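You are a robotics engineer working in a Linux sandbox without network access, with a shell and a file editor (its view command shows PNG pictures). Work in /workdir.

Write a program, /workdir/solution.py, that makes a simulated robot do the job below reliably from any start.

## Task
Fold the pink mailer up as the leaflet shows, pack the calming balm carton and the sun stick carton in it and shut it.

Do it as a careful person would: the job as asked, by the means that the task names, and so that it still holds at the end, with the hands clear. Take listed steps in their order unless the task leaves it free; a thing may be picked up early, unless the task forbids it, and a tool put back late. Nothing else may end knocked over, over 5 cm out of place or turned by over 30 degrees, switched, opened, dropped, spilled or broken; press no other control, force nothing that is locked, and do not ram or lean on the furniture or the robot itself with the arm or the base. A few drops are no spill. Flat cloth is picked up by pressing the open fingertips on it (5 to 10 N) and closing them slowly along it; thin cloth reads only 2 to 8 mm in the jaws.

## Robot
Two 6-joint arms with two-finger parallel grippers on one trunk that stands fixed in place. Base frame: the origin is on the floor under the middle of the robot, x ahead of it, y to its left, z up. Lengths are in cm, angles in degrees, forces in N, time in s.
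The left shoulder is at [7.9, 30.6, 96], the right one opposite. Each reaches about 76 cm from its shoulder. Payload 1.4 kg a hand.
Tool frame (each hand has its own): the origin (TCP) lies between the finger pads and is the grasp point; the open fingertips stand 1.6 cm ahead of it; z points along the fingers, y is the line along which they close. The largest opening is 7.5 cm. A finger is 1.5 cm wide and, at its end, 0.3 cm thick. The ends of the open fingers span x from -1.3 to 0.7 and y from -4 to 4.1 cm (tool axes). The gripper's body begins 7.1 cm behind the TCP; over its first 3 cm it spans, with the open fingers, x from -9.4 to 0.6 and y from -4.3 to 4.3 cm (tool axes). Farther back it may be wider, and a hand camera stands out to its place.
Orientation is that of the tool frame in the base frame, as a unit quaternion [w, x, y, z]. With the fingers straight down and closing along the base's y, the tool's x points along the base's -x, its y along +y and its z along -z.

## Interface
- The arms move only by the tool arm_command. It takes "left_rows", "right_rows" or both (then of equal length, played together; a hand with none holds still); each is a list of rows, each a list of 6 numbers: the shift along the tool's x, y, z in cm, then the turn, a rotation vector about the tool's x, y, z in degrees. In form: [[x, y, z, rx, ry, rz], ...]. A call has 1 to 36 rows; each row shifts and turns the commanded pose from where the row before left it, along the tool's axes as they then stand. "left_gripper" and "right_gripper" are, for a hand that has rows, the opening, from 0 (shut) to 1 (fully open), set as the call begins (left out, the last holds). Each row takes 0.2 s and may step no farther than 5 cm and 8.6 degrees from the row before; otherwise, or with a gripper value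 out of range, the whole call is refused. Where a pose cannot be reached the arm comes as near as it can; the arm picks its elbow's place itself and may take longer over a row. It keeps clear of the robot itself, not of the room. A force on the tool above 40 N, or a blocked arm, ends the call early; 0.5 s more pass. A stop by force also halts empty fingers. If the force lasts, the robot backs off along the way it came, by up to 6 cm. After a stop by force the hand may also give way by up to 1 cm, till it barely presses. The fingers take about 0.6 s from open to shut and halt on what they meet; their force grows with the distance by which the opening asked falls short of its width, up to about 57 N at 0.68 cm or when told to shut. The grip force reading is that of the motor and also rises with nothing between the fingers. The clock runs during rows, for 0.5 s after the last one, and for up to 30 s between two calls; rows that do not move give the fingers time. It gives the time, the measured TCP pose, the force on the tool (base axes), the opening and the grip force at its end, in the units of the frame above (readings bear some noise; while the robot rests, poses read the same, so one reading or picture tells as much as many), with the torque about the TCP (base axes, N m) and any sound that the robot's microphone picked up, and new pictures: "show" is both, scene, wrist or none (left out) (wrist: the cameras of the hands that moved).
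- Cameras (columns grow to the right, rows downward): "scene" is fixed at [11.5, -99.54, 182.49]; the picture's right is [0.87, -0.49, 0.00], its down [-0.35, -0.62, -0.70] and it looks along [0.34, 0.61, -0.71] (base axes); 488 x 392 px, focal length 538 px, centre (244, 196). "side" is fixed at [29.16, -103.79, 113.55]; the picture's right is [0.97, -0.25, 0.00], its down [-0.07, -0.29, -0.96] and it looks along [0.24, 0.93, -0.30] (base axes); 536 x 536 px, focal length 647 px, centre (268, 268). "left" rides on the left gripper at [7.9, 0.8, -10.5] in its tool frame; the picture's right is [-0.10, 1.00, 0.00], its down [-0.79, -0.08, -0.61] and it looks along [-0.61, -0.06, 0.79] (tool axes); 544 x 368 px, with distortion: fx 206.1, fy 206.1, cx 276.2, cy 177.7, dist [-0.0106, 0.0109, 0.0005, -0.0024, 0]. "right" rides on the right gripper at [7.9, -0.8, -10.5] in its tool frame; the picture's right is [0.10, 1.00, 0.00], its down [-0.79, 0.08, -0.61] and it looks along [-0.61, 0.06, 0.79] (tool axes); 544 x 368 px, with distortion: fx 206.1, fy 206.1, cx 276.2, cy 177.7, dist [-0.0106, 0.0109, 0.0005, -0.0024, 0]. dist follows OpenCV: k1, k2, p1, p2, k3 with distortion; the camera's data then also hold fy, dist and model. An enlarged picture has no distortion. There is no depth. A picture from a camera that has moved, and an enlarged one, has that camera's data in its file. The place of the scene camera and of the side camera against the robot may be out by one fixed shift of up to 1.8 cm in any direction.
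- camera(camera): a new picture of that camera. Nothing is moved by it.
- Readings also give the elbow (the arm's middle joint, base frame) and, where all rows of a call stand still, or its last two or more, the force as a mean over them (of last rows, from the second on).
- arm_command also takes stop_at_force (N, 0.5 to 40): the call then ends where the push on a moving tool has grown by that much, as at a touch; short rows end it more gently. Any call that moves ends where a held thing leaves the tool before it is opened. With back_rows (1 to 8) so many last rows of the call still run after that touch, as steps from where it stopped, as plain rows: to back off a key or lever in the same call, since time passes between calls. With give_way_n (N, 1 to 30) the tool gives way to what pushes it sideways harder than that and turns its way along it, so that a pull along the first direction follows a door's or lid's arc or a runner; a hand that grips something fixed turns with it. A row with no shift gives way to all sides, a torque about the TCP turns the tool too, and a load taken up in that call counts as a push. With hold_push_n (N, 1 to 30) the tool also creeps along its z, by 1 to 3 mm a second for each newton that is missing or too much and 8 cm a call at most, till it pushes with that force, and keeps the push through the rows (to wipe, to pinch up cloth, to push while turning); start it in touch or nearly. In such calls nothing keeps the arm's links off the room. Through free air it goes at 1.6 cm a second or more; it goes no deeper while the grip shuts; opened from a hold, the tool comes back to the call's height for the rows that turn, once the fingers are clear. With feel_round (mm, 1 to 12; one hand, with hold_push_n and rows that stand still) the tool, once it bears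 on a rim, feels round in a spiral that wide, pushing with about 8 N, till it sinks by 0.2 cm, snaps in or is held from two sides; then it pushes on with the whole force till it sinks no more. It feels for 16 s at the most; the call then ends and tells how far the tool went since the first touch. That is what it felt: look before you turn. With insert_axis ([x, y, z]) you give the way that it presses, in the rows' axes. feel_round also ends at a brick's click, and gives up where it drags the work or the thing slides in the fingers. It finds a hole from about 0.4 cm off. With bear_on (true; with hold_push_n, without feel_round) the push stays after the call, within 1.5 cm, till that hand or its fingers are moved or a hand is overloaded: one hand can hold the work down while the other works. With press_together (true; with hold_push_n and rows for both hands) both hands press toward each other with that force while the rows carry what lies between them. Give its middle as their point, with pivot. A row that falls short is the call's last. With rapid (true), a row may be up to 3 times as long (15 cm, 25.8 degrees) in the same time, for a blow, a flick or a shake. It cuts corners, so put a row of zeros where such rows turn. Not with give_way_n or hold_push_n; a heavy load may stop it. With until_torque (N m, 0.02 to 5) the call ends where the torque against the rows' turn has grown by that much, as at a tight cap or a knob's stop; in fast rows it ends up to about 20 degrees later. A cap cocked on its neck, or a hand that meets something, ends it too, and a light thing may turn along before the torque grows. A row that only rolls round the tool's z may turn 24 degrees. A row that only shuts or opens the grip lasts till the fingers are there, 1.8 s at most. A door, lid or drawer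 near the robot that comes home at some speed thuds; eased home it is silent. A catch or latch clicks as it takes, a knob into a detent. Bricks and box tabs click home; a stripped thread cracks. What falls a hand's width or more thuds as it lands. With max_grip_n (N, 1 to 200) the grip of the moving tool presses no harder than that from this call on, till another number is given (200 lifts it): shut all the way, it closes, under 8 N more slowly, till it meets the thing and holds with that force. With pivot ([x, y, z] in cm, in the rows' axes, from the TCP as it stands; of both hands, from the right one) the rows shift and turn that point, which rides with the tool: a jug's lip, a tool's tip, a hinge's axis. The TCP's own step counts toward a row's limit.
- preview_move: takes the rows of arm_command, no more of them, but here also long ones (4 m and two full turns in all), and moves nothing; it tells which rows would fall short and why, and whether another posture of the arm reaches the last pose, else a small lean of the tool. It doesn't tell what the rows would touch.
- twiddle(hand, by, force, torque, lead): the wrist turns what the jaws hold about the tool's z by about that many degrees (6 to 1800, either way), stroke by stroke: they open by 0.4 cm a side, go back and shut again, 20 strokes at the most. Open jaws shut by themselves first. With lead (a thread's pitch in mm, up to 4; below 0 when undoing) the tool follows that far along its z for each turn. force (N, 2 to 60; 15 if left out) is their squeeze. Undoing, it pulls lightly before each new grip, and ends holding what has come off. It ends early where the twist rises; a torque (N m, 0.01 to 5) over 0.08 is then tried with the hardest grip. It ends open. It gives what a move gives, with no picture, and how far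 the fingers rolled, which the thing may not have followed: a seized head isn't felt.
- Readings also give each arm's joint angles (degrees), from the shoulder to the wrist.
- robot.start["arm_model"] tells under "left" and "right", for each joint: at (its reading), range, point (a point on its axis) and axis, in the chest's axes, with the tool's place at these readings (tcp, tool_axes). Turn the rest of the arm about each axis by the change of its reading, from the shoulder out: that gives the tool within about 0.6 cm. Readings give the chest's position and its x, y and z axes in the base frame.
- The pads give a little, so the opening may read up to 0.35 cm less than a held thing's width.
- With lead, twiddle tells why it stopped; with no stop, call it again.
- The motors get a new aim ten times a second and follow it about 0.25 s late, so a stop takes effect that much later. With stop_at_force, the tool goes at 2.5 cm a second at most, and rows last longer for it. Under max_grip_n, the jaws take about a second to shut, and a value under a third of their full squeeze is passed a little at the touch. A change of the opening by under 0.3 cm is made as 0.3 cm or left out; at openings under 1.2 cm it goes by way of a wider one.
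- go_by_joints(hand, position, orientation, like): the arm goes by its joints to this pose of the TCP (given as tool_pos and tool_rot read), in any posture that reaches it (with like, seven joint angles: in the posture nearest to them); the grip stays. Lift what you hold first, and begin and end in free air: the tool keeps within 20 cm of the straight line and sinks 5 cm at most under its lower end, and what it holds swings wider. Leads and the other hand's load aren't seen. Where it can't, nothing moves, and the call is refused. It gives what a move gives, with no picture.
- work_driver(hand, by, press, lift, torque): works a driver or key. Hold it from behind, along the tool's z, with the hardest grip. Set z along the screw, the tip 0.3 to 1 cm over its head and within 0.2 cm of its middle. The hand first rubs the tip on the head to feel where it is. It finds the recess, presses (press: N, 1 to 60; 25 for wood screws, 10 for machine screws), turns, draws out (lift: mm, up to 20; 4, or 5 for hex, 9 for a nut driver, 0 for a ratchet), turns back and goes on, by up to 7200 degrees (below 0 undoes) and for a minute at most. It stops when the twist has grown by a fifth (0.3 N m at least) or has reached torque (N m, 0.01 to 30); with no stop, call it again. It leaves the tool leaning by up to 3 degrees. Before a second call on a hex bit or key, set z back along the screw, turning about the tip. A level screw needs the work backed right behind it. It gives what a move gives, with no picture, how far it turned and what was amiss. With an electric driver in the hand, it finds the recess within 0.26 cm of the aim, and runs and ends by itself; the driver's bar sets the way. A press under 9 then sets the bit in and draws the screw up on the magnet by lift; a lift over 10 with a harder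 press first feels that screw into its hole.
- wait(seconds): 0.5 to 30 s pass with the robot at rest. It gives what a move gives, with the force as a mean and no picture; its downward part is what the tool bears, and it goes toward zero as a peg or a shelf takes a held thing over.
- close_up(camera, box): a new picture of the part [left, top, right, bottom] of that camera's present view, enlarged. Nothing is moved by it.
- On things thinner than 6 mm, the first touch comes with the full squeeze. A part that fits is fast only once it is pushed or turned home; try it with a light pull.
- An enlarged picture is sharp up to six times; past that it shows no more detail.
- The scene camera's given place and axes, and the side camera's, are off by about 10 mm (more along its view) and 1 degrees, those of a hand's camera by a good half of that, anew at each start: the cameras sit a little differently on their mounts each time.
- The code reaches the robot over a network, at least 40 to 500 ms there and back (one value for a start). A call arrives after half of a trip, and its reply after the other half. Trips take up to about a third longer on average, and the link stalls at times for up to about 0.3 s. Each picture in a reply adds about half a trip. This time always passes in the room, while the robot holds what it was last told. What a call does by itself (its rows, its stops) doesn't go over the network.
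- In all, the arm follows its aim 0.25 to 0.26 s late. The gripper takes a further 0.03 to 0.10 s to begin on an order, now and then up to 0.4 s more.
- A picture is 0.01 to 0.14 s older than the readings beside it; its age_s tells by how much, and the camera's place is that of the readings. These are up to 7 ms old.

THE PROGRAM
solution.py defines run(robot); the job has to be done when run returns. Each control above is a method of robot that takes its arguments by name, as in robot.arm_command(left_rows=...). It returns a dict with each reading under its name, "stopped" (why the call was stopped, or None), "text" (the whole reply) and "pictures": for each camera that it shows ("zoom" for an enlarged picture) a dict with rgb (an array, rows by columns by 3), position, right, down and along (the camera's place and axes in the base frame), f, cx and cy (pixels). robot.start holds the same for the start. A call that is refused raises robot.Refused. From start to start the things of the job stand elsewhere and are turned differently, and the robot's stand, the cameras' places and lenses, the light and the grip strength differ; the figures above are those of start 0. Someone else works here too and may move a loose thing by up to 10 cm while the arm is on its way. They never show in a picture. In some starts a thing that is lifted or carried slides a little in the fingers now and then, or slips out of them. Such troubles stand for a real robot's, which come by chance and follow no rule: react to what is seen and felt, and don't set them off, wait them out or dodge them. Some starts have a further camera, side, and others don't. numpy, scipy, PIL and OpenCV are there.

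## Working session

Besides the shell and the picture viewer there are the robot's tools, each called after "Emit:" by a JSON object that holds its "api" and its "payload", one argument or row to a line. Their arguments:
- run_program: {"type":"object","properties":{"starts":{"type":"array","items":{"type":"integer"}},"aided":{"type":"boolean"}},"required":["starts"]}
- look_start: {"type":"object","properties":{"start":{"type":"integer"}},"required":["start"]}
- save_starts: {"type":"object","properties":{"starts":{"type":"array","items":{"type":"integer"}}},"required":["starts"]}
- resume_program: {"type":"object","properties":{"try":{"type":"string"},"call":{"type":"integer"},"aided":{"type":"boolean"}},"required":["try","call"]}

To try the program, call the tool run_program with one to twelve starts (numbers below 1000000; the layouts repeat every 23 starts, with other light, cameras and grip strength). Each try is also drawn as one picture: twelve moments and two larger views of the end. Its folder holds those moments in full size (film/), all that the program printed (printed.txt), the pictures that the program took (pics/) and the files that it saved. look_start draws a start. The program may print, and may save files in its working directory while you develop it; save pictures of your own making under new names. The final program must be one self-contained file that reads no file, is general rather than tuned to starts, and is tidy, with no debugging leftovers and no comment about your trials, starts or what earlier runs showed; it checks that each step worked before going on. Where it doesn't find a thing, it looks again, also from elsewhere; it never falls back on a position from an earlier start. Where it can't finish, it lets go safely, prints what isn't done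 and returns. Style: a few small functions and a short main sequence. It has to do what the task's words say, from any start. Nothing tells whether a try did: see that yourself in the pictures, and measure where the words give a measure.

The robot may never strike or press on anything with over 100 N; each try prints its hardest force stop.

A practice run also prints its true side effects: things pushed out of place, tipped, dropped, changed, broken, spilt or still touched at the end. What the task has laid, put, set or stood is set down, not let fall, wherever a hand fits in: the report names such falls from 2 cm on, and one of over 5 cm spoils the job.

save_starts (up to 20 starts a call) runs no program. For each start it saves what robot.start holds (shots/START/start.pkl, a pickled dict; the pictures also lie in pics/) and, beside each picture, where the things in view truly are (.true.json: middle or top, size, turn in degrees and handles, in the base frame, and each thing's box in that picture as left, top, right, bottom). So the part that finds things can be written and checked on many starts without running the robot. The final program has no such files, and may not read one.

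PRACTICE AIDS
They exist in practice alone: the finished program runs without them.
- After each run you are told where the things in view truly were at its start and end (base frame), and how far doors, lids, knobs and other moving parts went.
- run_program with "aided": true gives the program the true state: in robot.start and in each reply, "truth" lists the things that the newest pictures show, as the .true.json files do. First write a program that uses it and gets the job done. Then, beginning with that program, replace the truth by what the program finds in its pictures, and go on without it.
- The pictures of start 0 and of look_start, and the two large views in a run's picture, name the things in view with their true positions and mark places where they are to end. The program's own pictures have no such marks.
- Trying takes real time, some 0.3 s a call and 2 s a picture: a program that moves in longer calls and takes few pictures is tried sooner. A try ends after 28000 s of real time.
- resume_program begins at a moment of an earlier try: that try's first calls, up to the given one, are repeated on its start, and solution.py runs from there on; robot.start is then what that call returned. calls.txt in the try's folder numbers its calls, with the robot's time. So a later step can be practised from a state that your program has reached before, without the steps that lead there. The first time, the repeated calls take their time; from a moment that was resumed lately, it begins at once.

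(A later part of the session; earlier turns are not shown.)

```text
truly, at the start (base frame, cm): pink mailer middle [41.9, 2.6, 74.1], turned -139.0 degrees; calming balm carton middle [40.3, 26.8, 74.9], turned 79.0 degrees; pink mailer inside top [42.2, 2.3, 74.3], turned -139.0 degrees; sun stick carton middle [48.9, -41.9, 74.9], turned -174.0 degrees; pink mailer front wall middle [36.1, 9.2, 74.1], turned to 0.0 degrees (shut 90.0, open 0.0); pink mailer right front ear middle [27.9, 1.9, 74.1], turned to -0.0 degrees (shut 90.0, open 0.0); pink mailer left front ear middle [44.4, 16.4, 74.1], turned to -0.0 degrees (shut 90.0, open 0.0); pink mailer right outer wall middle [32.9, -5.3, 74.1], turned to -0.0 degrees (shut 90.0, open 0.0); pink mailer left outer wall middle [50.9, 10.6, 74.1], turned to -0.0 degrees (shut 90.0, open 0.0); pink mailer right wall top middle [30.3, -7.6, 74.1], turned to 0.0 degrees (shut 90.0, open 0.0); pink mailer left wall top middle [53.5, 12.9, 74.1], turned to 0.0 degrees (shut 90.0, open 0.0); pink mailer right inner wall middle [27.7, -9.9, 74.1], turned to 0.0 degrees (shut 90.0, open 0.0); pink mailer back wall middle [47.8, -4.0, 74.1], turned to -0.0 degrees (shut 90.0, open 0.0); pink mailer left inner wall middle [56.1, 15.1, 74.1], turned to 0.0 degrees (shut 90.0, open 0.0); pink mailer right back ear middle [39.4, -11.1, 74.1], turned to 0.0 degrees (shut 90.0, open 0.0); pink mailer left back ear middle [55.9, 3.4, 74.1], turned to 0.0 degrees (shut 90.0, open 0.0)
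truly, at the end (base frame, cm): pink mailer middle [40.7, -0.7, 74.1], turned -92.0 degrees; calming balm carton middle [41.6, 2.2, 75.2], turned 88.0 degrees; pink mailer inside top [41.1, -0.7, 74.3], turned -92.0 degrees; sun stick carton middle [40.9, -4.0, 75.2], turned -92.0 degrees; pink mailer right wall top middle [40.4, -9.2, 80.4], turned to 92.7 degrees (shut 90.0, open 0.0); pink mailer right front ear middle [37.2, -9.1, 77.2], turned to 89.5 degrees (shut 90.0, open 0.0); pink mailer left wall top middle [41.0, 7.8, 80.4], turned to 93.2 degrees (shut 90.0, open 0.0); pink mailer right outer wall middle [40.4, -9.6, 77.3], turned to 89.6 degrees (shut 90.0, open 0.0); pink mailer left front ear middle [37.9, 7.9, 77.2], turned to 89.5 degrees (shut 90.0, open 0.0); pink mailer right inner wall middle [40.4, -8.8, 77.3], turned to 86.7 degrees (shut 90.0, open 0.0); pink mailer right lid wing middle [40.5, -8.2, 78.0], turned to 95.7 degrees (shut 90.0, open 0.0); pink mailer left outer wall middle [41.1, 8.1, 77.3], turned to 89.6 degrees (shut 90.0, open 0.0); pink mailer right back ear middle [43.5, -9.3, 77.1], turned to 89.5 degrees (shut 90.0, open 0.0); pink mailer left inner wall middle [41.0, 7.4, 77.3], turned to 86.1 degrees (shut 90.0, open 0.0); pink mailer left lid wing middle [41.1, 6.8, 78.0], turned to 95.5 degrees (shut 90.0, open 0.0); pink mailer left back ear middle [44.1, 7.7, 77.1], turned to 89.5 degrees (shut 90.0, open 0.0)
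truly, parts that move: pink mailer front wall turns from 90 (shut) to 0 (open) degrees: 0 at the start, 0 to 132.4 on the way, 89.3 at the end; pink mailer right front ear turns from 90 (shut) to 0 (open) degrees: -0 at the start, -0 to 169.5 on the way, 89.5 at the end; pink mailer left front ear turns from 90 (shut) to 0 (open) degrees: -0 at the start, -0 to 168.6 on the way, 89.5 at the end; pink mailer right outer wall turns from 90 (shut) to 0 (open) degrees: -0 at the start, -0 to 90.4 on the way, 89.6 at the end; pink mailer left outer wall turns from 90 (shut) to 0 (open) degrees: -0 at the start, -0 to 90.5 on the way, 89.6 at the end; pink mailer right wall top turns from 90 (shut) to 0 (open) degrees: 0 at the start, 0 to 94 on the way, 92.7 at the end; pink mailer left wall top turns from 90 (shut) to 0 (open) degrees: 0 at the start, 0 to 98.2 on the way, 93.2 at the end; pink mailer right inner wall turns from 90 (shut) to 0 (open) degrees: 0 at the start, 0 to 119.1 on the way, 86.7 at the end
The mailer is packed and shut.

start 118: the program ran to its end; ended at 964 s after 506 calls; force stops 0; side effects: none; picture: runs/118_start118/film.png
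truly, at the start (base frame, cm): pink mailer middle [42.1, 7.6, 74.1], turned -155.0 degrees; calming balm carton middle [61.2, 44.0, 74.9], turned -21.0 degrees; pink mailer inside top [42.3, 7.2, 74.3], turned -155.0 degrees; sun stick carton middle [27.8, -12.2, 74.9], turned -175.0 degrees; pink mailer right lid wing middle [40.4, -12.5, 74.1], turned to 0.0 degrees (shut 90.0, open 0.0); pink mailer tuck flap middle [52.9, -15.7, 74.1], turned to -0.0 degrees (shut 90.0, open 0.0)
truly, at the end (base frame, cm): pink mailer middle [39.8, -0.2, 74.1], turned -93.0 degrees; calming balm carton middle [40.1, 2.7, 75.2], turned -93.0 degrees; pink mailer inside top [40.2, -0.2, 74.3], turned -93.0 degrees; sun stick carton middle [39.7, -3.2, 75.2], turned 87.0 degrees; pink mailer right wall top middle [39.4, -8.7, 80.4], turned to 93.5 degrees (shut 90.0, open 0.0); pink mailer left wall top middle [40.3, 8.3, 80.4], turned to 93.7 degrees (shut 90.0, open 0.0); pink mailer right front ear middle [36.2, -8.5, 77.2], turned to 89.5 degrees (shut 90.0, open 0.0); pink mailer left front ear middle [37.1, 8.5, 77.2], turned to 89.5 degrees (shut 90.0, open 0.0); pink mailer right outer wall middle [39.4, -9.0, 77.3], turned to 89.6 degrees (shut 90.0, open 0.0); pink mailer left outer wall middle [40.3, 8.7, 77.3], turned to 89.6 degrees (shut 90.0, open 0.0); pink mailer right inner wall middle [39.4, -8.3, 77.3], turned to 85.9 degrees (shut 90.0, open 0.0); pink mailer right lid wing middle [39.5, -7.8, 77.9], turned to 93.0 degrees (shut 90.0, open 0.0); pink mailer left lid wing middle [40.3, 7.5, 77.9], turned to 89.1 degrees (shut 90.0, open 0.0); pink mailer left inner wall middle [40.2, 7.9, 77.3], turned to 85.6 degrees (shut 90.0, open 0.0); pink mailer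 right back ear middle [42.5, -8.8, 77.1], turned to 89.5 degrees (shut 90.0, open 0.0); pink mailer left back ear middle [43.3, 8.2, 77.1], turned to 89.5 degrees (shut 90.0, open 0.0)
truly, parts that move: pink mailer right lid wing turns from 90 (shut) to 0 (open) degrees: 0 at the start, -1.4 to 172 on the way, 93 at the end; pink mailer tuck flap turns from 90 (shut) to 0 (open) degrees: -0 at the start, -0 to 128.2 on the way, 88.3 at the end; pink mailer front wall turns from 90 (shut) to 0 (open) degrees: 0 at the start, 0 to 134.9 on the way, 89.3 at the end; pink mailer right front ear turns from 90 (shut) to 0 (open) degrees: -0 at the start, -1.2 to 168.9 on the way, 89.5 at the end; pink mailer right back ear turns from 90 (shut) to 0 (open) degrees: 0 at the start, -78.9 to 167.3 on the way, 89.5 at the end; pink mailer right outer wall turns from 90 (shut) to 0 (open) degrees: -0 at the start, -0 to 90.4 on the way, 89.6 at the end; pink mailer right wall top turns from 90 (shut) to 0 (open) degrees: 0 at the start, 0 to 94.8 on the way, 93.5 at the end; pink mailer left front ear turns from 90 (shut) to 0 (open) degrees: -0 at the start, -1.2 to 166.4 on the way, 89.5 at the end
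The mailer is packed and shut.

start 119: the program ran to its end; ended at 896 s after 508 calls; force stops 0; side effects: none; picture: runs/118_start119/film.png
truly, at the start (base frame, cm): pink mailer middle [45.9, 9.2, 74.1], turned -5.0 degrees; calming balm carton middle [32.3, 39.5, 74.9], turned -28.0 degrees; pink mailer inside top [45.9, 9.6, 74.3], turned -5.0 degrees; sun stick carton middle [54.7, -21.1, 74.9], turned -112.0 degrees; pink mailer left lid wing middle [37.6, 27.5, 74.1], turned to 0.0 degrees (shut 90.0, open 0.0); pink mailer left back ear middle [35.8, 18.8, 74.1], turned to 0.0 degrees (shut 90.0, open 0.0); pink mailer left wall top middle [30.5, 10.6, 74.1], turned to 0.0 degrees (shut 90.0, open 0.0); pink mailer left inner wall middle [27.1, 11.0, 74.1], turned to 0.0 degrees (shut 90.0, open 0.0); pink mailer left outer wall middle [34.0, 10.3, 74.1], turned to -0.0 degrees (shut 90.0, open 0.0); pink mailer lid middle [47.6, 26.5, 74.1], turned to -0.0 degrees (shut 90.0, open 0.0); pink mailer back wall middle [46.7, 17.9, 74.1], turned to -0.0 degrees (shut 90.0, open 0.0); pink mailer tuck flap middle [48.4, 34.8, 74.1], turned to -0.0 degrees (shut 90.0, open 0.0); pink mailer left front ear middle [34.1, 1.6, 74.1], turned to -0.0 degrees (shut 90.0, open 0.0); pink mailer right lid wing middle [57.6, 25.6, 74.1], turned to 0.0 degrees (shut 90.0, open 0.0); pink mailer right back ear middle [57.7, 16.7, 74.1], turned to 0.0 degrees (shut 90.0, open 0.0); pink mailer front wall middle [45.1, 0.4, 74.1], turned to 0.0 degrees (shut 90.0, open 0.0)
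truly, at the end (base frame, cm): pink mailer middle [39.4, -0.7, 74.1], turned -90.0 degrees; calming balm carton middle [39.5, 1.7, 75.2], turned -91.0 degrees; pink mailer inside top [39.8, -0.7, 74.3], turned -90.0 degrees; sun stick carton middle [40.2, -4.1, 75.2], turned -88.0 degrees; pink mailer right wall top middle [39.3, -9.2, 80.4], turned to 93.1 degrees (shut 90.0, open 0.0); pink mailer right front ear middle [36.1, -9.2, 77.2], turned to 89.5 degrees (shut 90.0, open 0.0); pink mailer right outer wall middle [39.3, -9.5, 77.3], turned to 89.6 degrees (shut 90.0, open 0.0); pink mailer left wall top middle [39.4, 7.8, 80.4], turned to 91.9 degrees (shut 90.0, open 0.0); pink mailer right inner wall middle [39.3, -8.8, 77.3], turned to 86.2 degrees (shut 90.0, open 0.0); pink mailer right lid wing middle [39.4, -8.2, 77.9], turned to 94.9 degrees (shut 90.0, open 0.0); pink mailer left front ear middle [36.2, 7.8, 77.2], turned to 89.5 degrees (shut 90.0, open 0.0); pink mailer right back ear middle [42.4, -9.2, 77.1], turned to 89.5 degrees (shut 90.0, open 0.0); pink mailer left outer wall middle [39.4, 8.2, 77.3], turned to 89.6 degrees (shut 90.0, open 0.0); pink mailer left inner wall middle [39.4, 7.4, 77.3], turned to 87.5 degrees (shut 90.0, open 0.0); pink mailer left lid wing middle [39.5, 6.8, 77.9], turned to 95.0 degrees (shut 90.0, open 0.0); pink mailer left back ear middle [42.5, 7.8, 77.1], turned to 89.5 degrees (shut 90.0, open 0.0)
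truly, parts that move: pink mailer left lid wing turns from 90 (shut) to 0 (open) degrees: 0 at the start, 0 to 172 on the way, 95 at the end; pink mailer left back ear turns from 90 (shut) to 0 (open) degrees: 0 at the start, -76 to 161.9 on the way, 89.5 at the end; pink mailer left wall top turns from 90 (shut) to 0 (open) degrees: 0 at the start, -0.1 to 99.6 on the way, 91.9 at the end; pink mailer left inner wall turns from 90 (shut) to 0 (open) degrees: 0 at the start, -0.1 to 110.9 on the way, 87.5 at the end; pink mailer left outer wall turns from 90 (shut) to 0 (open) degrees: -0 at the start, -0 to 90.5 on the way, 89.6 at the end; pink mailer lid turns from 90 (shut) to 0 (open) degrees: -0 at the start, -59.5 to 91.2 on the way, 91.2 at the end; pink mailer back wall turns from 90 (shut) to 0 (open) degrees: -0 at the start, -0 to 160.3 on the way, 91.2 at the end; pink mailer tuck flap turns from 90 (shut) to 0 (open) degrees: -0 at the start, -0 to 130.4 on the way, 88.4 at the end
The mailer is packed and shut.

start 120: the program ran to its end; ended at 945 s after 494 calls; force stops 0; side effects: none; picture: runs/118_start120/film.png
truly, at the start (base frame, cm): pink mailer middle [47.1, 16.5, 74.1], turned -56.0 degrees; calming balm carton middle [41.2, 46.6, 74.9], turned -137.0 degrees; pink mailer inside top [47.4, 16.7, 74.3], turned -56.0 degrees; sun stick carton middle [50.8, -9.3, 74.9], turned 66.0 degrees; pink mailer left inner wall middle [36.5, 32.2, 74.1], turned to 0.0 degrees (shut 90.0, open 0.0); pink mailer left wall top middle [38.5, 29.4, 74.1], turned to 0.0 degrees (shut 90.0, open 0.0); pink mailer left outer wall middle [40.4, 26.5, 74.1], turned to -0.0 degrees (shut 90.0, open 0.0); pink mailer left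 front ear middle [33.8, 20.8, 74.1], turned to -0.0 degrees (shut 90.0, open 0.0); pink mailer left back ear middle [48.2, 30.5, 74.1], turned to 0.0 degrees (shut 90.0, open 0.0); pink mailer front wall middle [39.8, 11.6, 74.1], turned to 0.0 degrees (shut 90.0, open 0.0); pink mailer back wall middle [54.4, 21.4, 74.1], turned to -0.0 degrees (shut 90.0, open 0.0); pink mailer left lid wing middle [56.0, 34.6, 74.1], turned to 0.0 degrees (shut 90.0, open 0.0); pink mailer lid middle [61.6, 26.2, 74.1], turned to -0.0 degrees (shut 90.0, open 0.0); pink mailer right front ear middle [46.1, 2.5, 74.1], turned to -0.0 degrees (shut 90.0, open 0.0); pink mailer right outer wall middle [53.8, 6.5, 74.1], turned to -0.0 degrees (shut 90.0, open 0.0); pink mailer right back ear middle [60.4, 12.2, 74.1], turned to 0.0 degrees (shut 90.0, open 0.0)
truly, at the end (base frame, cm): pink mailer middle [40.1, -0.6, 74.1], turned -94.0 degrees; calming balm carton middle [41.2, 2.1, 75.2], turned -94.0 degrees; pink mailer inside top [40.5, -0.7, 74.3], turned -94.0 degrees; sun stick carton middle [40.1, -4.1, 75.2], turned 87.0 degrees; pink mailer right wall top middle [39.6, -9.1, 80.4], turned to 92.0 degrees (shut 90.0, open 0.0); pink mailer right front ear middle [36.4, -8.9, 77.2], turned to 89.5 degrees (shut 90.0, open 0.0); pink mailer left wall top middle [40.6, 7.9, 80.4], turned to 93.5 degrees (shut 90.0, open 0.0); pink mailer right outer wall middle [39.5, -9.5, 77.3], turned to 89.6 degrees (shut 90.0, open 0.0); pink mailer right inner wall middle [39.6, -8.8, 77.3], turned to 87.4 degrees (shut 90.0, open 0.0); pink mailer right lid wing middle [39.7, -8.1, 77.9], turned to 95.2 degrees (shut 90.0, open 0.0); pink mailer left front ear middle [37.4, 8.1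, 77.2], turned to 89.5 degrees (shut 90.0, open 0.0); pink mailer left outer wall middle [40.6, 8.2, 77.3], turned to 89.6 degrees (shut 90.0, open 0.0); pink mailer right back ear middle [42.6, -9.3, 77.1], turned to 89.5 degrees (shut 90.0, open 0.0); pink mailer left inner wall middle [40.6, 7.5, 77.3], turned to 85.8 degrees (shut 90.0, open 0.0); pink mailer left lid wing middle [40.7, 6.8, 77.9], turned to 95.4 degrees (shut 90.0, open 0.0); pink mailer left back ear middle [43.7, 7.7, 77.1], turned to 89.5 degrees (shut 90.0, open 0.0)
truly, parts that move: pink mailer left inner wall turns from 90 (shut) to 0 (open) degrees: 0 at the start, 0 to 117.7 on the way, 85.8 at the end; pink mailer left wall top turns from 90 (shut) to 0 (open) degrees: 0 at the start, 0 to 99.2 on the way, 93.5 at the end; pink mailer left outer wall turns from 90 (shut) to 0 (open) degrees: -0 at the start, -0 to 90.5 on the way, 89.6 at the end; pink mailer left front ear turns from 90 (shut) to 0 (open) degrees: -0 at the start, -0 to 168.2 on the way, 89.5 at the end; pink mailer left back ear turns from 90 (shut) to 0 (open) degrees: 0 at the start, -78.9 to 168.7 on the way, 89.5 at the end; pink mailer front wall turns from 90 (shut) to 0 (open) degrees: 0 at the start, 0 to 129.7 on the way, 89.3 at the end; pink mailer back wall turns from 90 (shut) to 0 (open) degrees: -0 at the start, -0 to 161.4 on the way, 91.1 at the end; pink mailer left lid wing turns from 90 (shut) to 0 (open) degrees: 0 at the start, 0 to 172 on the way, 95.4 at the end
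The mailer is packed and shut.

start 121: the program ran to its end; ended at 1099 s after 539 calls; force stops 0; side effects: none; picture: runs/118_start121/film.png
truly, at the start (base frame, cm): pink mailer middle [32.9, -3.2, 74.1], turned -94.0 degrees; calming balm carton middle [49.3, 18.1, 74.9], turned 89.0 degrees; pink mailer inside top [33.3, -3.2, 74.3], turned -94.0 degrees; sun stick carton middle [48.3, -26.5, 74.9], turned -84.0 degrees; pink mailer right wall top middle [31.7, -18.6, 74.1], turned to 0.0 degrees (shut 90.0, open 0.0); pink mailer right inner wall middle [31.4, -22.0, 74.1], turned to 0.0 degrees (shut 90.0, open 0.0); pink mailer right outer wall middle [32.0, -15.1, 74.1], turned to -0.0 degrees (shut 90.0, open 0.0); pink mailer right back ear middle [40.7, -14.8, 74.1], turned to 0.0 degrees (shut 90.0, open 0.0); pink mailer right front ear middle [23.4, -13.5, 74.1], turned to -0.0 degrees (shut 90.0, open 0.0); pink mailer right lid wing middle [49.5, -14.5, 74.1], turned to 0.0 degrees (shut 90.0, open 0.0); pink mailer back wall middle [41.6, -3.8, 74.1], turned to -0.0 degrees (shut 90.0, open 0.0); pink mailer front wall middle [24.1, -2.5, 74.1], turned to -0.0 degrees (shut 90.0, open 0.0); pink mailer lid middle [50.2, -4.5, 74.1], turned to -0.0 degrees (shut 90.0, open 0.0); pink mailer tuck flap middle [58.5, -5.1, 74.1], turned to -0.0 degrees (shut 90.0, open 0.0); pink mailer left back ear middle [42.3, 7.1, 74.1], turned to 0.0 degrees (shut 90.0, open 0.0); pink mailer left outer wall middle [33.8, 8.8, 74.1], turned to -0.0 degrees (shut 90.0, open 0.0)
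truly, at the end (base frame, cm): pink mailer middle [40.8, -0.7, 74.1], turned -89.0 degrees; calming balm carton middle [41.4, 1.8, 75.2], turned 91.0 degrees; pink mailer inside top [41.2, -0.7, 74.3], turned -89.0 degrees; sun stick carton middle [41.6, -4.0, 75.2], turned -89.0 degrees; pink mailer left wall top middle [40.6, 7.8, 80.4], turned to 92.2 degrees (shut 90.0, open 0.0); pink mailer right wall top middle [41.1, -9.2, 80.4], turned to 92.6 degrees (shut 90.0, open 0.0); pink mailer right front ear middle [37.9, -9.3, 77.2], turned to 89.5 degrees (shut 90.0, open 0.0); pink mailer left front ear middle [37.4, 7.7, 77.2], turned to 89.5 degrees (shut 90.0, open 0.0); pink mailer left outer wall middle [40.6, 8.1, 77.3], turned to 89.6 degrees (shut 90.0, open 0.0); pink mailer right outer wall middle [41.1, -9.6, 77.3], turned to 89.6 degrees (shut 90.0, open 0.0); pink mailer left inner wall middle [40.6, 7.4, 77.3], turned to 87.2 degrees (shut 90.0, open 0.0); pink mailer left lid wing middle [40.8, 6.7, 77.9], turned to 95.8 degrees (shut 90.0, open 0.0); pink mailer right inner wall middle [41.0, -8.9, 77.3], turned to 86.8 degrees (shut 90.0, open 0.0); pink mailer right lid wing middle [41.1, -8.2, 77.9], turned to 95.5 degrees (shut 90.0, open 0.0); pink mailer left back ear middle [43.7, 7.9, 77.1], turned to 89.5 degrees (shut 90.0, open 0.0); pink mailer right back ear middle [44.1, -9.2, 77.1], turned to 89.5 degrees (shut 90.0, open 0.0)
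truly, parts that move: pink mailer right wall top turns from 90 (shut) to 0 (open) degrees: 0 at the start, 0 to 93.9 on the way, 92.6 at the end; pink mailer right inner wall turns from 90 (shut) to 0 (open) degrees: 0 at the start, 0 to 112.4 on the way, 86.8 at the end; pink mailer right outer wall turns from 90 (shut) to 0 (open) degrees: -0 at the start, -0 to 90.4 on the way, 89.6 at the end; pink mailer right back ear turns from 90 (shut) to 0 (open) degrees: 0 at the start, -78.6 to 172 on the way, 89.5 at the end; pink mailer right front ear turns from 90 (shut) to 0 (open) degrees: -0 at the start, -0 to 163.2 on the way, 89.5 at the end; pink mailer right lid wing turns from 90 (shut) to 0 (open) degrees: 0 at the start, -1.5 to 172 on the way, 95.5 at the end; pink mailer back wall turns from 90 (shut) to 0 (open) degrees: -0 at the start, -0 to 161.1 on the way, 91 at the end; pink mailer front wall turns from 90 (shut) to 0 (open) degrees: -0 at the start, -0 to 128.1 on the way, 89.4 at the end
The mailer is packed and shut.

start 122: the program ran to its end; ended at 959 s after 496 calls; force stops 0; side effects: none; picture: runs/118_start122/film.png
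truly, at the start (base frame, cm): pink mailer middle [51.2, -10.1, 74.1], turned 158.0 degrees; calming balm carton middle [60.9, 24.0, 74.9], turned 162.0 degrees; pink mailer inside top [51.0, -10.5, 74.3], turned 158.0 degrees; sun stick carton middle [44.1, -44.7, 74.9], turned -150.0 degrees; pink mailer right lid wing middle [35.4, -22.6, 74.1], turned to 0.0 degrees (shut 90.0, open 0.0); pink mailer right back ear middle [37.8, -14.0, 74.1], turned to 0.0 degrees (shut 90.0, open 0.0); pink mailer lid middle [44.7, -26.3, 74.1], turned to -0.0 degrees (shut 90.0, open 0.0); pink mailer tuck flap middle [41.6, -33.9, 74.1], turned to -0.0 degrees (shut 90.0, open 0.0); pink mailer back wall middle [47.9, -18.3, 74.1], turned to -0.0 degrees (shut 90.0, open 0.0); pink mailer right outer wall middle [40.1, -5.6, 74.1], turned to -0.0 degrees (shut 90.0, open 0.0); pink mailer right wall top middle [36.8, -4.3, 74.1], turned to 0.0 degrees (shut 90.0, open 0.0); pink mailer left lid wing middle [54.0, -30.0, 74.1], turned to 0.0 degrees (shut 90.0, open 0.0); pink mailer right inner wall middle [33.6, -3.0, 74.1], turned to 0.0 degrees (shut 90.0, open 0.0); pink mailer left back ear middle [58.1, -22.2, 74.1], turned to 0.0 degrees (shut 90.0, open 0.0); pink mailer right front ear middle [44.2, 2.1, 74.1], turned to -0.0 degrees (shut 90.0, open 0.0); pink mailer left outer wall middle [62.3, -14.6, 74.1], turned to -0.0 degrees (shut 90.0, open 0.0)
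truly, at the end (base frame, cm): pink mailer middle [40.7, -0.8, 74.1], turned -93.0 degrees; calming balm carton middle [41.8, 2.1, 75.2], turned -93.0 degrees; pink mailer inside top [41.1, -0.8, 74.3], turned -93.0 degrees; sun stick carton middle [40.8, -4.0, 75.2], turned -92.0 degrees; pink mailer right wall top middle [40.3, -9.3, 80.4], turned to 92.6 degrees (shut 90.0, open 0.0); pink mailer right front ear middle [37.1, -9.2, 77.2], turned to 89.5 degrees (shut 90.0, open 0.0); pink mailer left wall top middle [41.1, 7.7, 80.4], turned to 92.6 degrees (shut 90.0, open 0.0); pink mailer right outer wall middle [40.3, -9.7, 77.3], turned to 89.6 degrees (shut 90.0, open 0.0); pink mailer right inner wall middle [40.3, -8.9, 77.3], turned to 86.8 degrees (shut 90.0, open 0.0); pink mailer left front ear middle [37.9, 7.8, 77.2], turned to 89.5 degrees (shut 90.0, open 0.0); pink mailer right lid wing middle [40.4, -8.3, 77.9], turned to 95.0 degrees (shut 90.0, open 0.0); pink mailer left outer wall middle [41.1, 8.0, 77.3], turned to 89.6 degrees (shut 90.0, open 0.0); pink mailer right back ear middle [43.4, -9.5, 77.1], turned to 89.5 degrees (shut 90.0, open 0.0); pink mailer left inner wall middle [41.1, 7.3, 77.3], turned to 86.7 degrees (shut 90.0, open 0.0); pink mailer left lid wing middle [41.2, 6.7, 77.9], turned to 95.2 degrees (shut 90.0, open 0.0); pink mailer left back ear middle [44.2, 7.5, 77.1], turned to 89.5 degrees (shut 90.0, open 0.0)
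truly, parts that move: pink mailer right lid wing turns from 90 (shut) to 0 (open) degrees: 0 at the start, 0 to 172 on the way, 95 at the end; pink mailer right back ear turns from 90 (shut) to 0 (open) degrees: 0 at the start, -77.1 to 161 on the way, 89.5 at the end; pink mailer lid turns from 90 (shut) to 0 (open) degrees: -0 at the start, -59.9 to 91.3 on the way, 91.2 at the end; pink mailer tuck flap turns from 90 (shut) to 0 (open) degrees: -0 at the start, -0 to 120.5 on the way, 88.3 at the end; pink mailer back wall turns from 90 (shut) to 0 (open) degrees: -0 at the start, -0 to 160.7 on the way, 91.2 at the end; pink mailer right outer wall turns from 90 (shut) to 0 (open) degrees: -0 at the start, -0 to 90.4 on the way, 89.6 at the end; pink mailer right wall top turns from 90 (shut) to 0 (open) degrees: 0 at the start, 0 to 93.5 on the way, 92.6 at the end; pink mailer left lid wing turns from 90 (shut) to 0 (open) degrees: 0 at the start, -6.8 to 172 on the way, 95.2 at the end
The mailer is packed and shut.

start 123: the program ran to its end; ended at 919 s after 515 calls; force stops 0; side effects: none; picture: runs/118_start123/film.png
truly, at the start (base frame, cm): pink mailer middle [39.6, 6.8, 74.1], turned -107.0 degrees; calming balm carton middle [56.4, 37.8, 74.9], turned -48.0 degrees; pink mailer inside top [40.0, 6.6, 74.3], turned -107.0 degrees; sun stick carton middle [53.2, -22.6, 74.9], turned -118.0 degrees; pink mailer right inner wall middle [34.2, -11.3, 74.1], turned to 0.0 degrees (shut 90.0, open 0.0); pink mailer left front ear middle [34.5, 19.8, 74.1], turned to -0.0 degrees (shut 90.0, open 0.0); pink mailer left inner wall middle [45.1, 24.9, 74.1], turned to 0.0 degrees (shut 90.0, open 0.0); pink mailer left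 wall top middle [44.1, 21.6, 74.1], turned to 0.0 degrees (shut 90.0, open 0.0)
truly, at the end (base frame, cm): pink mailer middle [40.1, -1.2, 74.1], turned -90.0 degrees; calming balm carton middle [40.2, 1.8, 75.2], turned -91.0 degrees; pink mailer inside top [40.5, -1.2, 74.3], turned -90.0 degrees; sun stick carton middle [40.7, -4.4, 75.2], turned -89.0 degrees; pink mailer right wall top middle [40.0, -9.7, 80.4], turned to 92.8 degrees (shut 90.0, open 0.0); pink mailer right front ear middle [36.9, -9.7, 77.2], turned to 89.5 degrees (shut 90.0, open 0.0); pink mailer right outer wall middle [40.0, -10.0, 77.3], turned to 89.6 degrees (shut 90.0, open 0.0); pink mailer left wall top middle [40.1, 7.4, 80.4], turned to 93.7 degrees (shut 90.0, open 0.0); pink mailer right inner wall middle [40.0, -9.3, 77.3], turned to 86.6 degrees (shut 90.0, open 0.0); pink mailer right lid wing middle [40.2, -8.7, 77.9], turned to 94.4 degrees (shut 90.0, open 0.0); pink mailer left front ear middle [36.9, 7.4, 77.2], turned to 89.5 degrees (shut 90.0, open 0.0); pink mailer right back ear middle [43.1, -9.7, 77.1], turned to 89.5 degrees (shut 90.0, open 0.0); pink mailer left outer wall middle [40.1, 7.7, 77.3], turned to 89.6 degrees (shut 90.0, open 0.0); pink mailer left inner wall middle [40.1, 7.0, 77.3], turned to 85.6 degrees (shut 90.0, open 0.0); pink mailer left lid wing middle [40.2, 6.4, 77.9], turned to 94.8 degrees (shut 90.0, open 0.0); pink mailer left back ear middle [43.2, 7.3, 77.1], turned to 89.5 degrees (shut 90.0, open 0.0)
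truly, parts that move: pink mailer right inner wall turns from 90 (shut) to 0 (open) degrees: 0 at the start, 0 to 114.6 on the way, 86.6 at the end; pink mailer left front ear turns from 90 (shut) to 0 (open) degrees: -0 at the start, -0 to 168 on the way, 89.5 at the end; pink mailer left inner wall turns from 90 (shut) to 0 (open) degrees: 0 at the start, 0 to 114 on the way, 85.6 at the end; pink mailer left wall top turns from 90 (shut) to 0 (open) degrees: 0 at the start, 0 to 99.2 on the way, 93.7 at the end; pink mailer front wall turns from 90 (shut) to 0 (open) degrees: 0 at the start, 0 to 132.5 on the way, 89.3 at the end; pink mailer right wall top turns from 90 (shut) to 0 (open) degrees: 0 at the start, 0 to 97.9 on the way, 92.8 at the end; pink mailer left outer wall turns from 90 (shut) to 0 (open) degrees: -0 at the start, -0 to 90.6 on the way, 89.6 at the end; pink mailer right outer wall turns from 90 (shut) to 0 (open) degrees: -0 at the start, -0 to 90.5 on the way, 89.6 at the end
The mailer is packed and shut.

start 124: the program ran to its end; ended at 870 s after 509 calls; force stops 0; side effects: none; picture: runs/118_start124/film.png
truly, at the start (base frame, cm): pink mailer middle [45.9, 5.0, 74.1], turned -170.0 degrees; calming balm carton middle [26.7, 29.9, 74.9], turned -114.0 degrees; pink mailer inside top [46.0, 4.6, 74.3], turned -170.0 degrees; sun stick carton middle [32.4, -22.4, 74.9], turned -153.0 degrees; pink mailer right back ear middle [36.6, -5.4, 74.1], turned to 0.0 degrees (shut 90.0, open 0.0); pink mailer right lid wing middle [39.0, -13.9, 74.1], turned to 0.0 degrees (shut 90.0, open 0.0); pink mailer right wall top middle [30.7, 2.4, 74.1], turned to 0.0 degrees (shut 90.0, open 0.0); pink mailer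 right outer wall middle [34.1, 3.0, 74.1], turned to -0.0 degrees (shut 90.0, open 0.0); pink mailer right inner wall middle [27.3, 1.8, 74.1], turned to 0.0 degrees (shut 90.0, open 0.0); pink mailer back wall middle [47.4, -3.7, 74.1], turned to -0.0 degrees (shut 90.0, open 0.0); pink mailer lid middle [48.9, -12.2, 74.1], turned to -0.0 degrees (shut 90.0, open 0.0); pink mailer right front ear middle [33.6, 11.7, 74.1], turned to -0.0 degrees (shut 90.0, open 0.0); pink mailer tuck flap middle [50.3, -20.3, 74.1], turned to -0.0 degrees (shut 90.0, open 0.0); pink mailer front wall middle [44.4, 13.7, 74.1], turned to 0.0 degrees (shut 90.0, open 0.0); pink mailer left back ear middle [58.2, -1.6, 74.1], turned to 0.0 degrees (shut 90.0, open 0.0); pink mailer left lid wing middle [58.8, -10.5, 74.1], turned to 0.0 degrees (shut 90.0, open 0.0)
truly, at the end (base frame, cm): pink mailer middle [39.9, -0.8, 74.1], turned -91.0 degrees; calming balm carton middle [40.0, 2.0, 75.2], turned -92.0 degrees; pink mailer inside top [40.3, -0.8, 74.3], turned -91.0 degrees; sun stick carton middle [40.4, -4.0, 75.2], turned -90.0 degrees; pink mailer right wall top middle [39.7, -9.3, 80.4], turned to 93.5 degrees (shut 90.0, open 0.0); pink mailer left wall top middle [40.1, 7.7, 80.4], turned to 91.4 degrees (shut 90.0, open 0.0); pink mailer right front ear middle [36.5, -9.2, 77.2], turned to 89.5 degrees (shut 90.0, open 0.0); pink mailer left front ear middle [36.9, 7.8, 77.2], turned to 89.5 degrees (shut 90.0, open 0.0); pink mailer right outer wall middle [39.7, -9.6, 77.3], turned to 89.6 degrees (shut 90.0, open 0.0); pink mailer right inner wall middle [39.7, -8.9, 77.3], turned to 85.8 degrees (shut 90.0, open 0.0); pink mailer left outer wall middle [40.1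, 8.1, 77.3], turned to 89.6 degrees (shut 90.0, open 0.0); pink mailer right lid wing middle [39.8, -8.3, 77.9], turned to 95.1 degrees (shut 90.0, open 0.0); pink mailer left inner wall middle [40.1, 7.4, 77.3], turned to 88.0 degrees (shut 90.0, open 0.0); pink mailer left lid wing middle [40.2, 6.7, 77.9], turned to 94.7 degrees (shut 90.0, open 0.0); pink mailer right back ear middle [42.8, -9.4, 77.1], turned to 89.5 degrees (shut 90.0, open 0.0); pink mailer left back ear middle [43.2, 7.6, 77.1], turned to 89.5 degrees (shut 90.0, open 0.0)
truly, parts that move: pink mailer right back ear turns from 90 (shut) to 0 (open) degrees: 0 at the start, -78.9 to 165.9 on the way, 89.5 at the end; pink mailer right lid wing turns from 90 (shut) to 0 (open) degrees: 0 at the start, 0 to 172 on the way, 95.1 at the end; pink mailer right wall top turns from 90 (shut) to 0 (open) degrees: 0 at the start, -0.1 to 95 on the way, 93.5 at the end; pink mailer right outer wall turns from 90 (shut) to 0 (open) degrees: -0 at the start, -0 to 90.4 on the way, 89.6 at the end; pink mailer right inner wall turns from 90 (shut) to 0 (open) degrees: 0 at the start, 0 to 119.7 on the way, 85.8 at the end; pink mailer back wall turns from 90 (shut) to 0 (open) degrees: -0 at the start, -0 to 161.6 on the way, 90.9 at the end; pink mailer lid turns from 90 (shut) to 0 (open) degrees: -0 at the start, -60.7 to 91.5 on the way, 91.5 at the end; pink mailer right front ear turns from 90 (shut) to 0 (open) degrees: -0 at the start, -0 to 167.8 on the way, 89.5 at the end
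The mailer is packed and shut.

start 125: the program ran to its end; ended at 948 s after 542 calls; force stops 0; side effects: none; picture: runs/118_start125/film.png
truly, at the start (base frame, cm): pink mailer middle [48.5, -1.3, 74.1], turned -46.0 degrees; calming balm carton middle [49.6, 35.8, 74.9], turned -91.0 degrees; pink mailer inside top [48.8, -1.0, 74.3], turned -46.0 degrees; sun stick carton middle [47.9, -31.0, 74.9], turned 12.0 degrees; pink mailer front wall middle [42.2, -7.3, 74.1], turned to 0.0 degrees (shut 90.0, open 0.0); pink mailer left front ear middle [34.7, 0.7, 74.1], turned to -0.0 degrees (shut 90.0, open 0.0); pink mailer left inner wall middle [35.5, 12.4, 74.1], turned to 0.0 degrees (shut 90.0, open 0.0); pink mailer left wall top middle [37.9, 9.9, 74.1], turned to 0.0 degrees (shut 90.0, open 0.0); pink mailer left outer wall middle [40.3, 7.4, 74.1], turned to -0.0 degrees (shut 90.0, open 0.0); pink mailer right front ear middle [49.8, -15.2, 74.1], turned to -0.0 degrees (shut 90.0, open 0.0); pink mailer left back ear middle [47.2, 12.7, 74.1], turned to 0.0 degrees (shut 90.0, open 0.0); pink mailer right outer wall middle [56.8, -10.0, 74.1], turned to -0.0 degrees (shut 90.0, open 0.0); pink mailer left lid wing middle [54.3, 18.0, 74.1], turned to 0.0 degrees (shut 90.0, open 0.0); pink mailer right wall top middle [59.2, -12.5, 74.1], turned to 0.0 degrees (shut 90.0, open 0.0); pink mailer back wall middle [54.9, 4.8, 74.1], turned to -0.0 degrees (shut 90.0, open 0.0); pink mailer right inner wall middle [61.6, -15.0, 74.1], turned to 0.0 degrees (shut 90.0, open 0.0)
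truly, at the end (base frame, cm): pink mailer middle [39.8, -1.1, 74.1], turned -91.0 degrees; calming balm carton middle [40.8, 1.5, 75.2], turned -91.0 degrees; pink mailer inside top [40.2, -1.1, 74.3], turned -91.0 degrees; sun stick carton middle [40.3, -4.5, 75.2], turned 89.0 degrees; pink mailer right wall top middle [39.7, -9.6, 80.4], turned to 93.5 degrees (shut 90.0, open 0.0); pink mailer right front ear middle [36.5, -9.6, 77.2], turned to 89.5 degrees (shut 90.0, open 0.0); pink mailer left wall top middle [39.9, 7.4, 80.4], turned to 93.8 degrees (shut 90.0, open 0.0); pink mailer right outer wall middle [39.7, -10.0, 77.3], turned to 89.6 degrees (shut 90.0, open 0.0); pink mailer right inner wall middle [39.7, -9.2, 77.3], turned to 85.8 degrees (shut 90.0, open 0.0); pink mailer right lid wing middle [39.8, -8.6, 77.9], turned to 95.0 degrees (shut 90.0, open 0.0); pink mailer left front ear middle [36.8, 7.5, 77.2], turned to 89.5 degrees (shut 90.0, open 0.0); pink mailer left outer wall middle [39.9, 7.8, 77.3], turned to 89.6 degrees (shut 90.0, open 0.0); pink mailer right back ear middle [42.8, -9.7, 77.1], turned to 89.5 degrees (shut 90.0, open 0.0); pink mailer left inner wall middle [39.9, 7.0, 77.3], turned to 85.6 degrees (shut 90.0, open 0.0); pink mailer left lid wing middle [40.0, 6.4, 77.9], turned to 95.1 degrees (shut 90.0, open 0.0); pink mailer left back ear middle [43.0, 7.4, 77.1], turned to 89.5 degrees (shut 90.0, open 0.0)
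truly, parts that move: pink mailer front wall turns from 90 (shut) to 0 (open) degrees: 0 at the start, 0 to 129.9 on the way, 89.3 at the end; pink mailer left front ear turns from 90 (shut) to 0 (open) degrees: -0 at the start, -0 to 168 on the way, 89.5 at the end; pink mailer left inner wall turns from 90 (shut) to 0 (open) degrees: 0 at the start, 0 to 110.9 on the way, 85.6 at the end; pink mailer left wall top turns from 90 (shut) to 0 (open) degrees: 0 at the start, 0 to 99.3 on the way, 93.8 at the end; pink mailer left outer wall turns from 90 (shut) to 0 (open) degrees: -0 at the start, -0 to 90.5 on the way, 89.6 at the end; pink mailer right front ear turns from 90 (shut) to 0 (open) degrees: -0 at the start, -0 to 168.2 on the way, 89.5 at the end; pink mailer left back ear turns from 90 (shut) to 0 (open) degrees: 0 at the start, -53.2 to 167.4 on the way, 89.5 at the end; pink mailer right outer wall turns from 90 (shut) to 0 (open) degrees: -0 at the start, -0 to 90.4 on the way, 89.6 at the end
The mailer is packed and shut.
```

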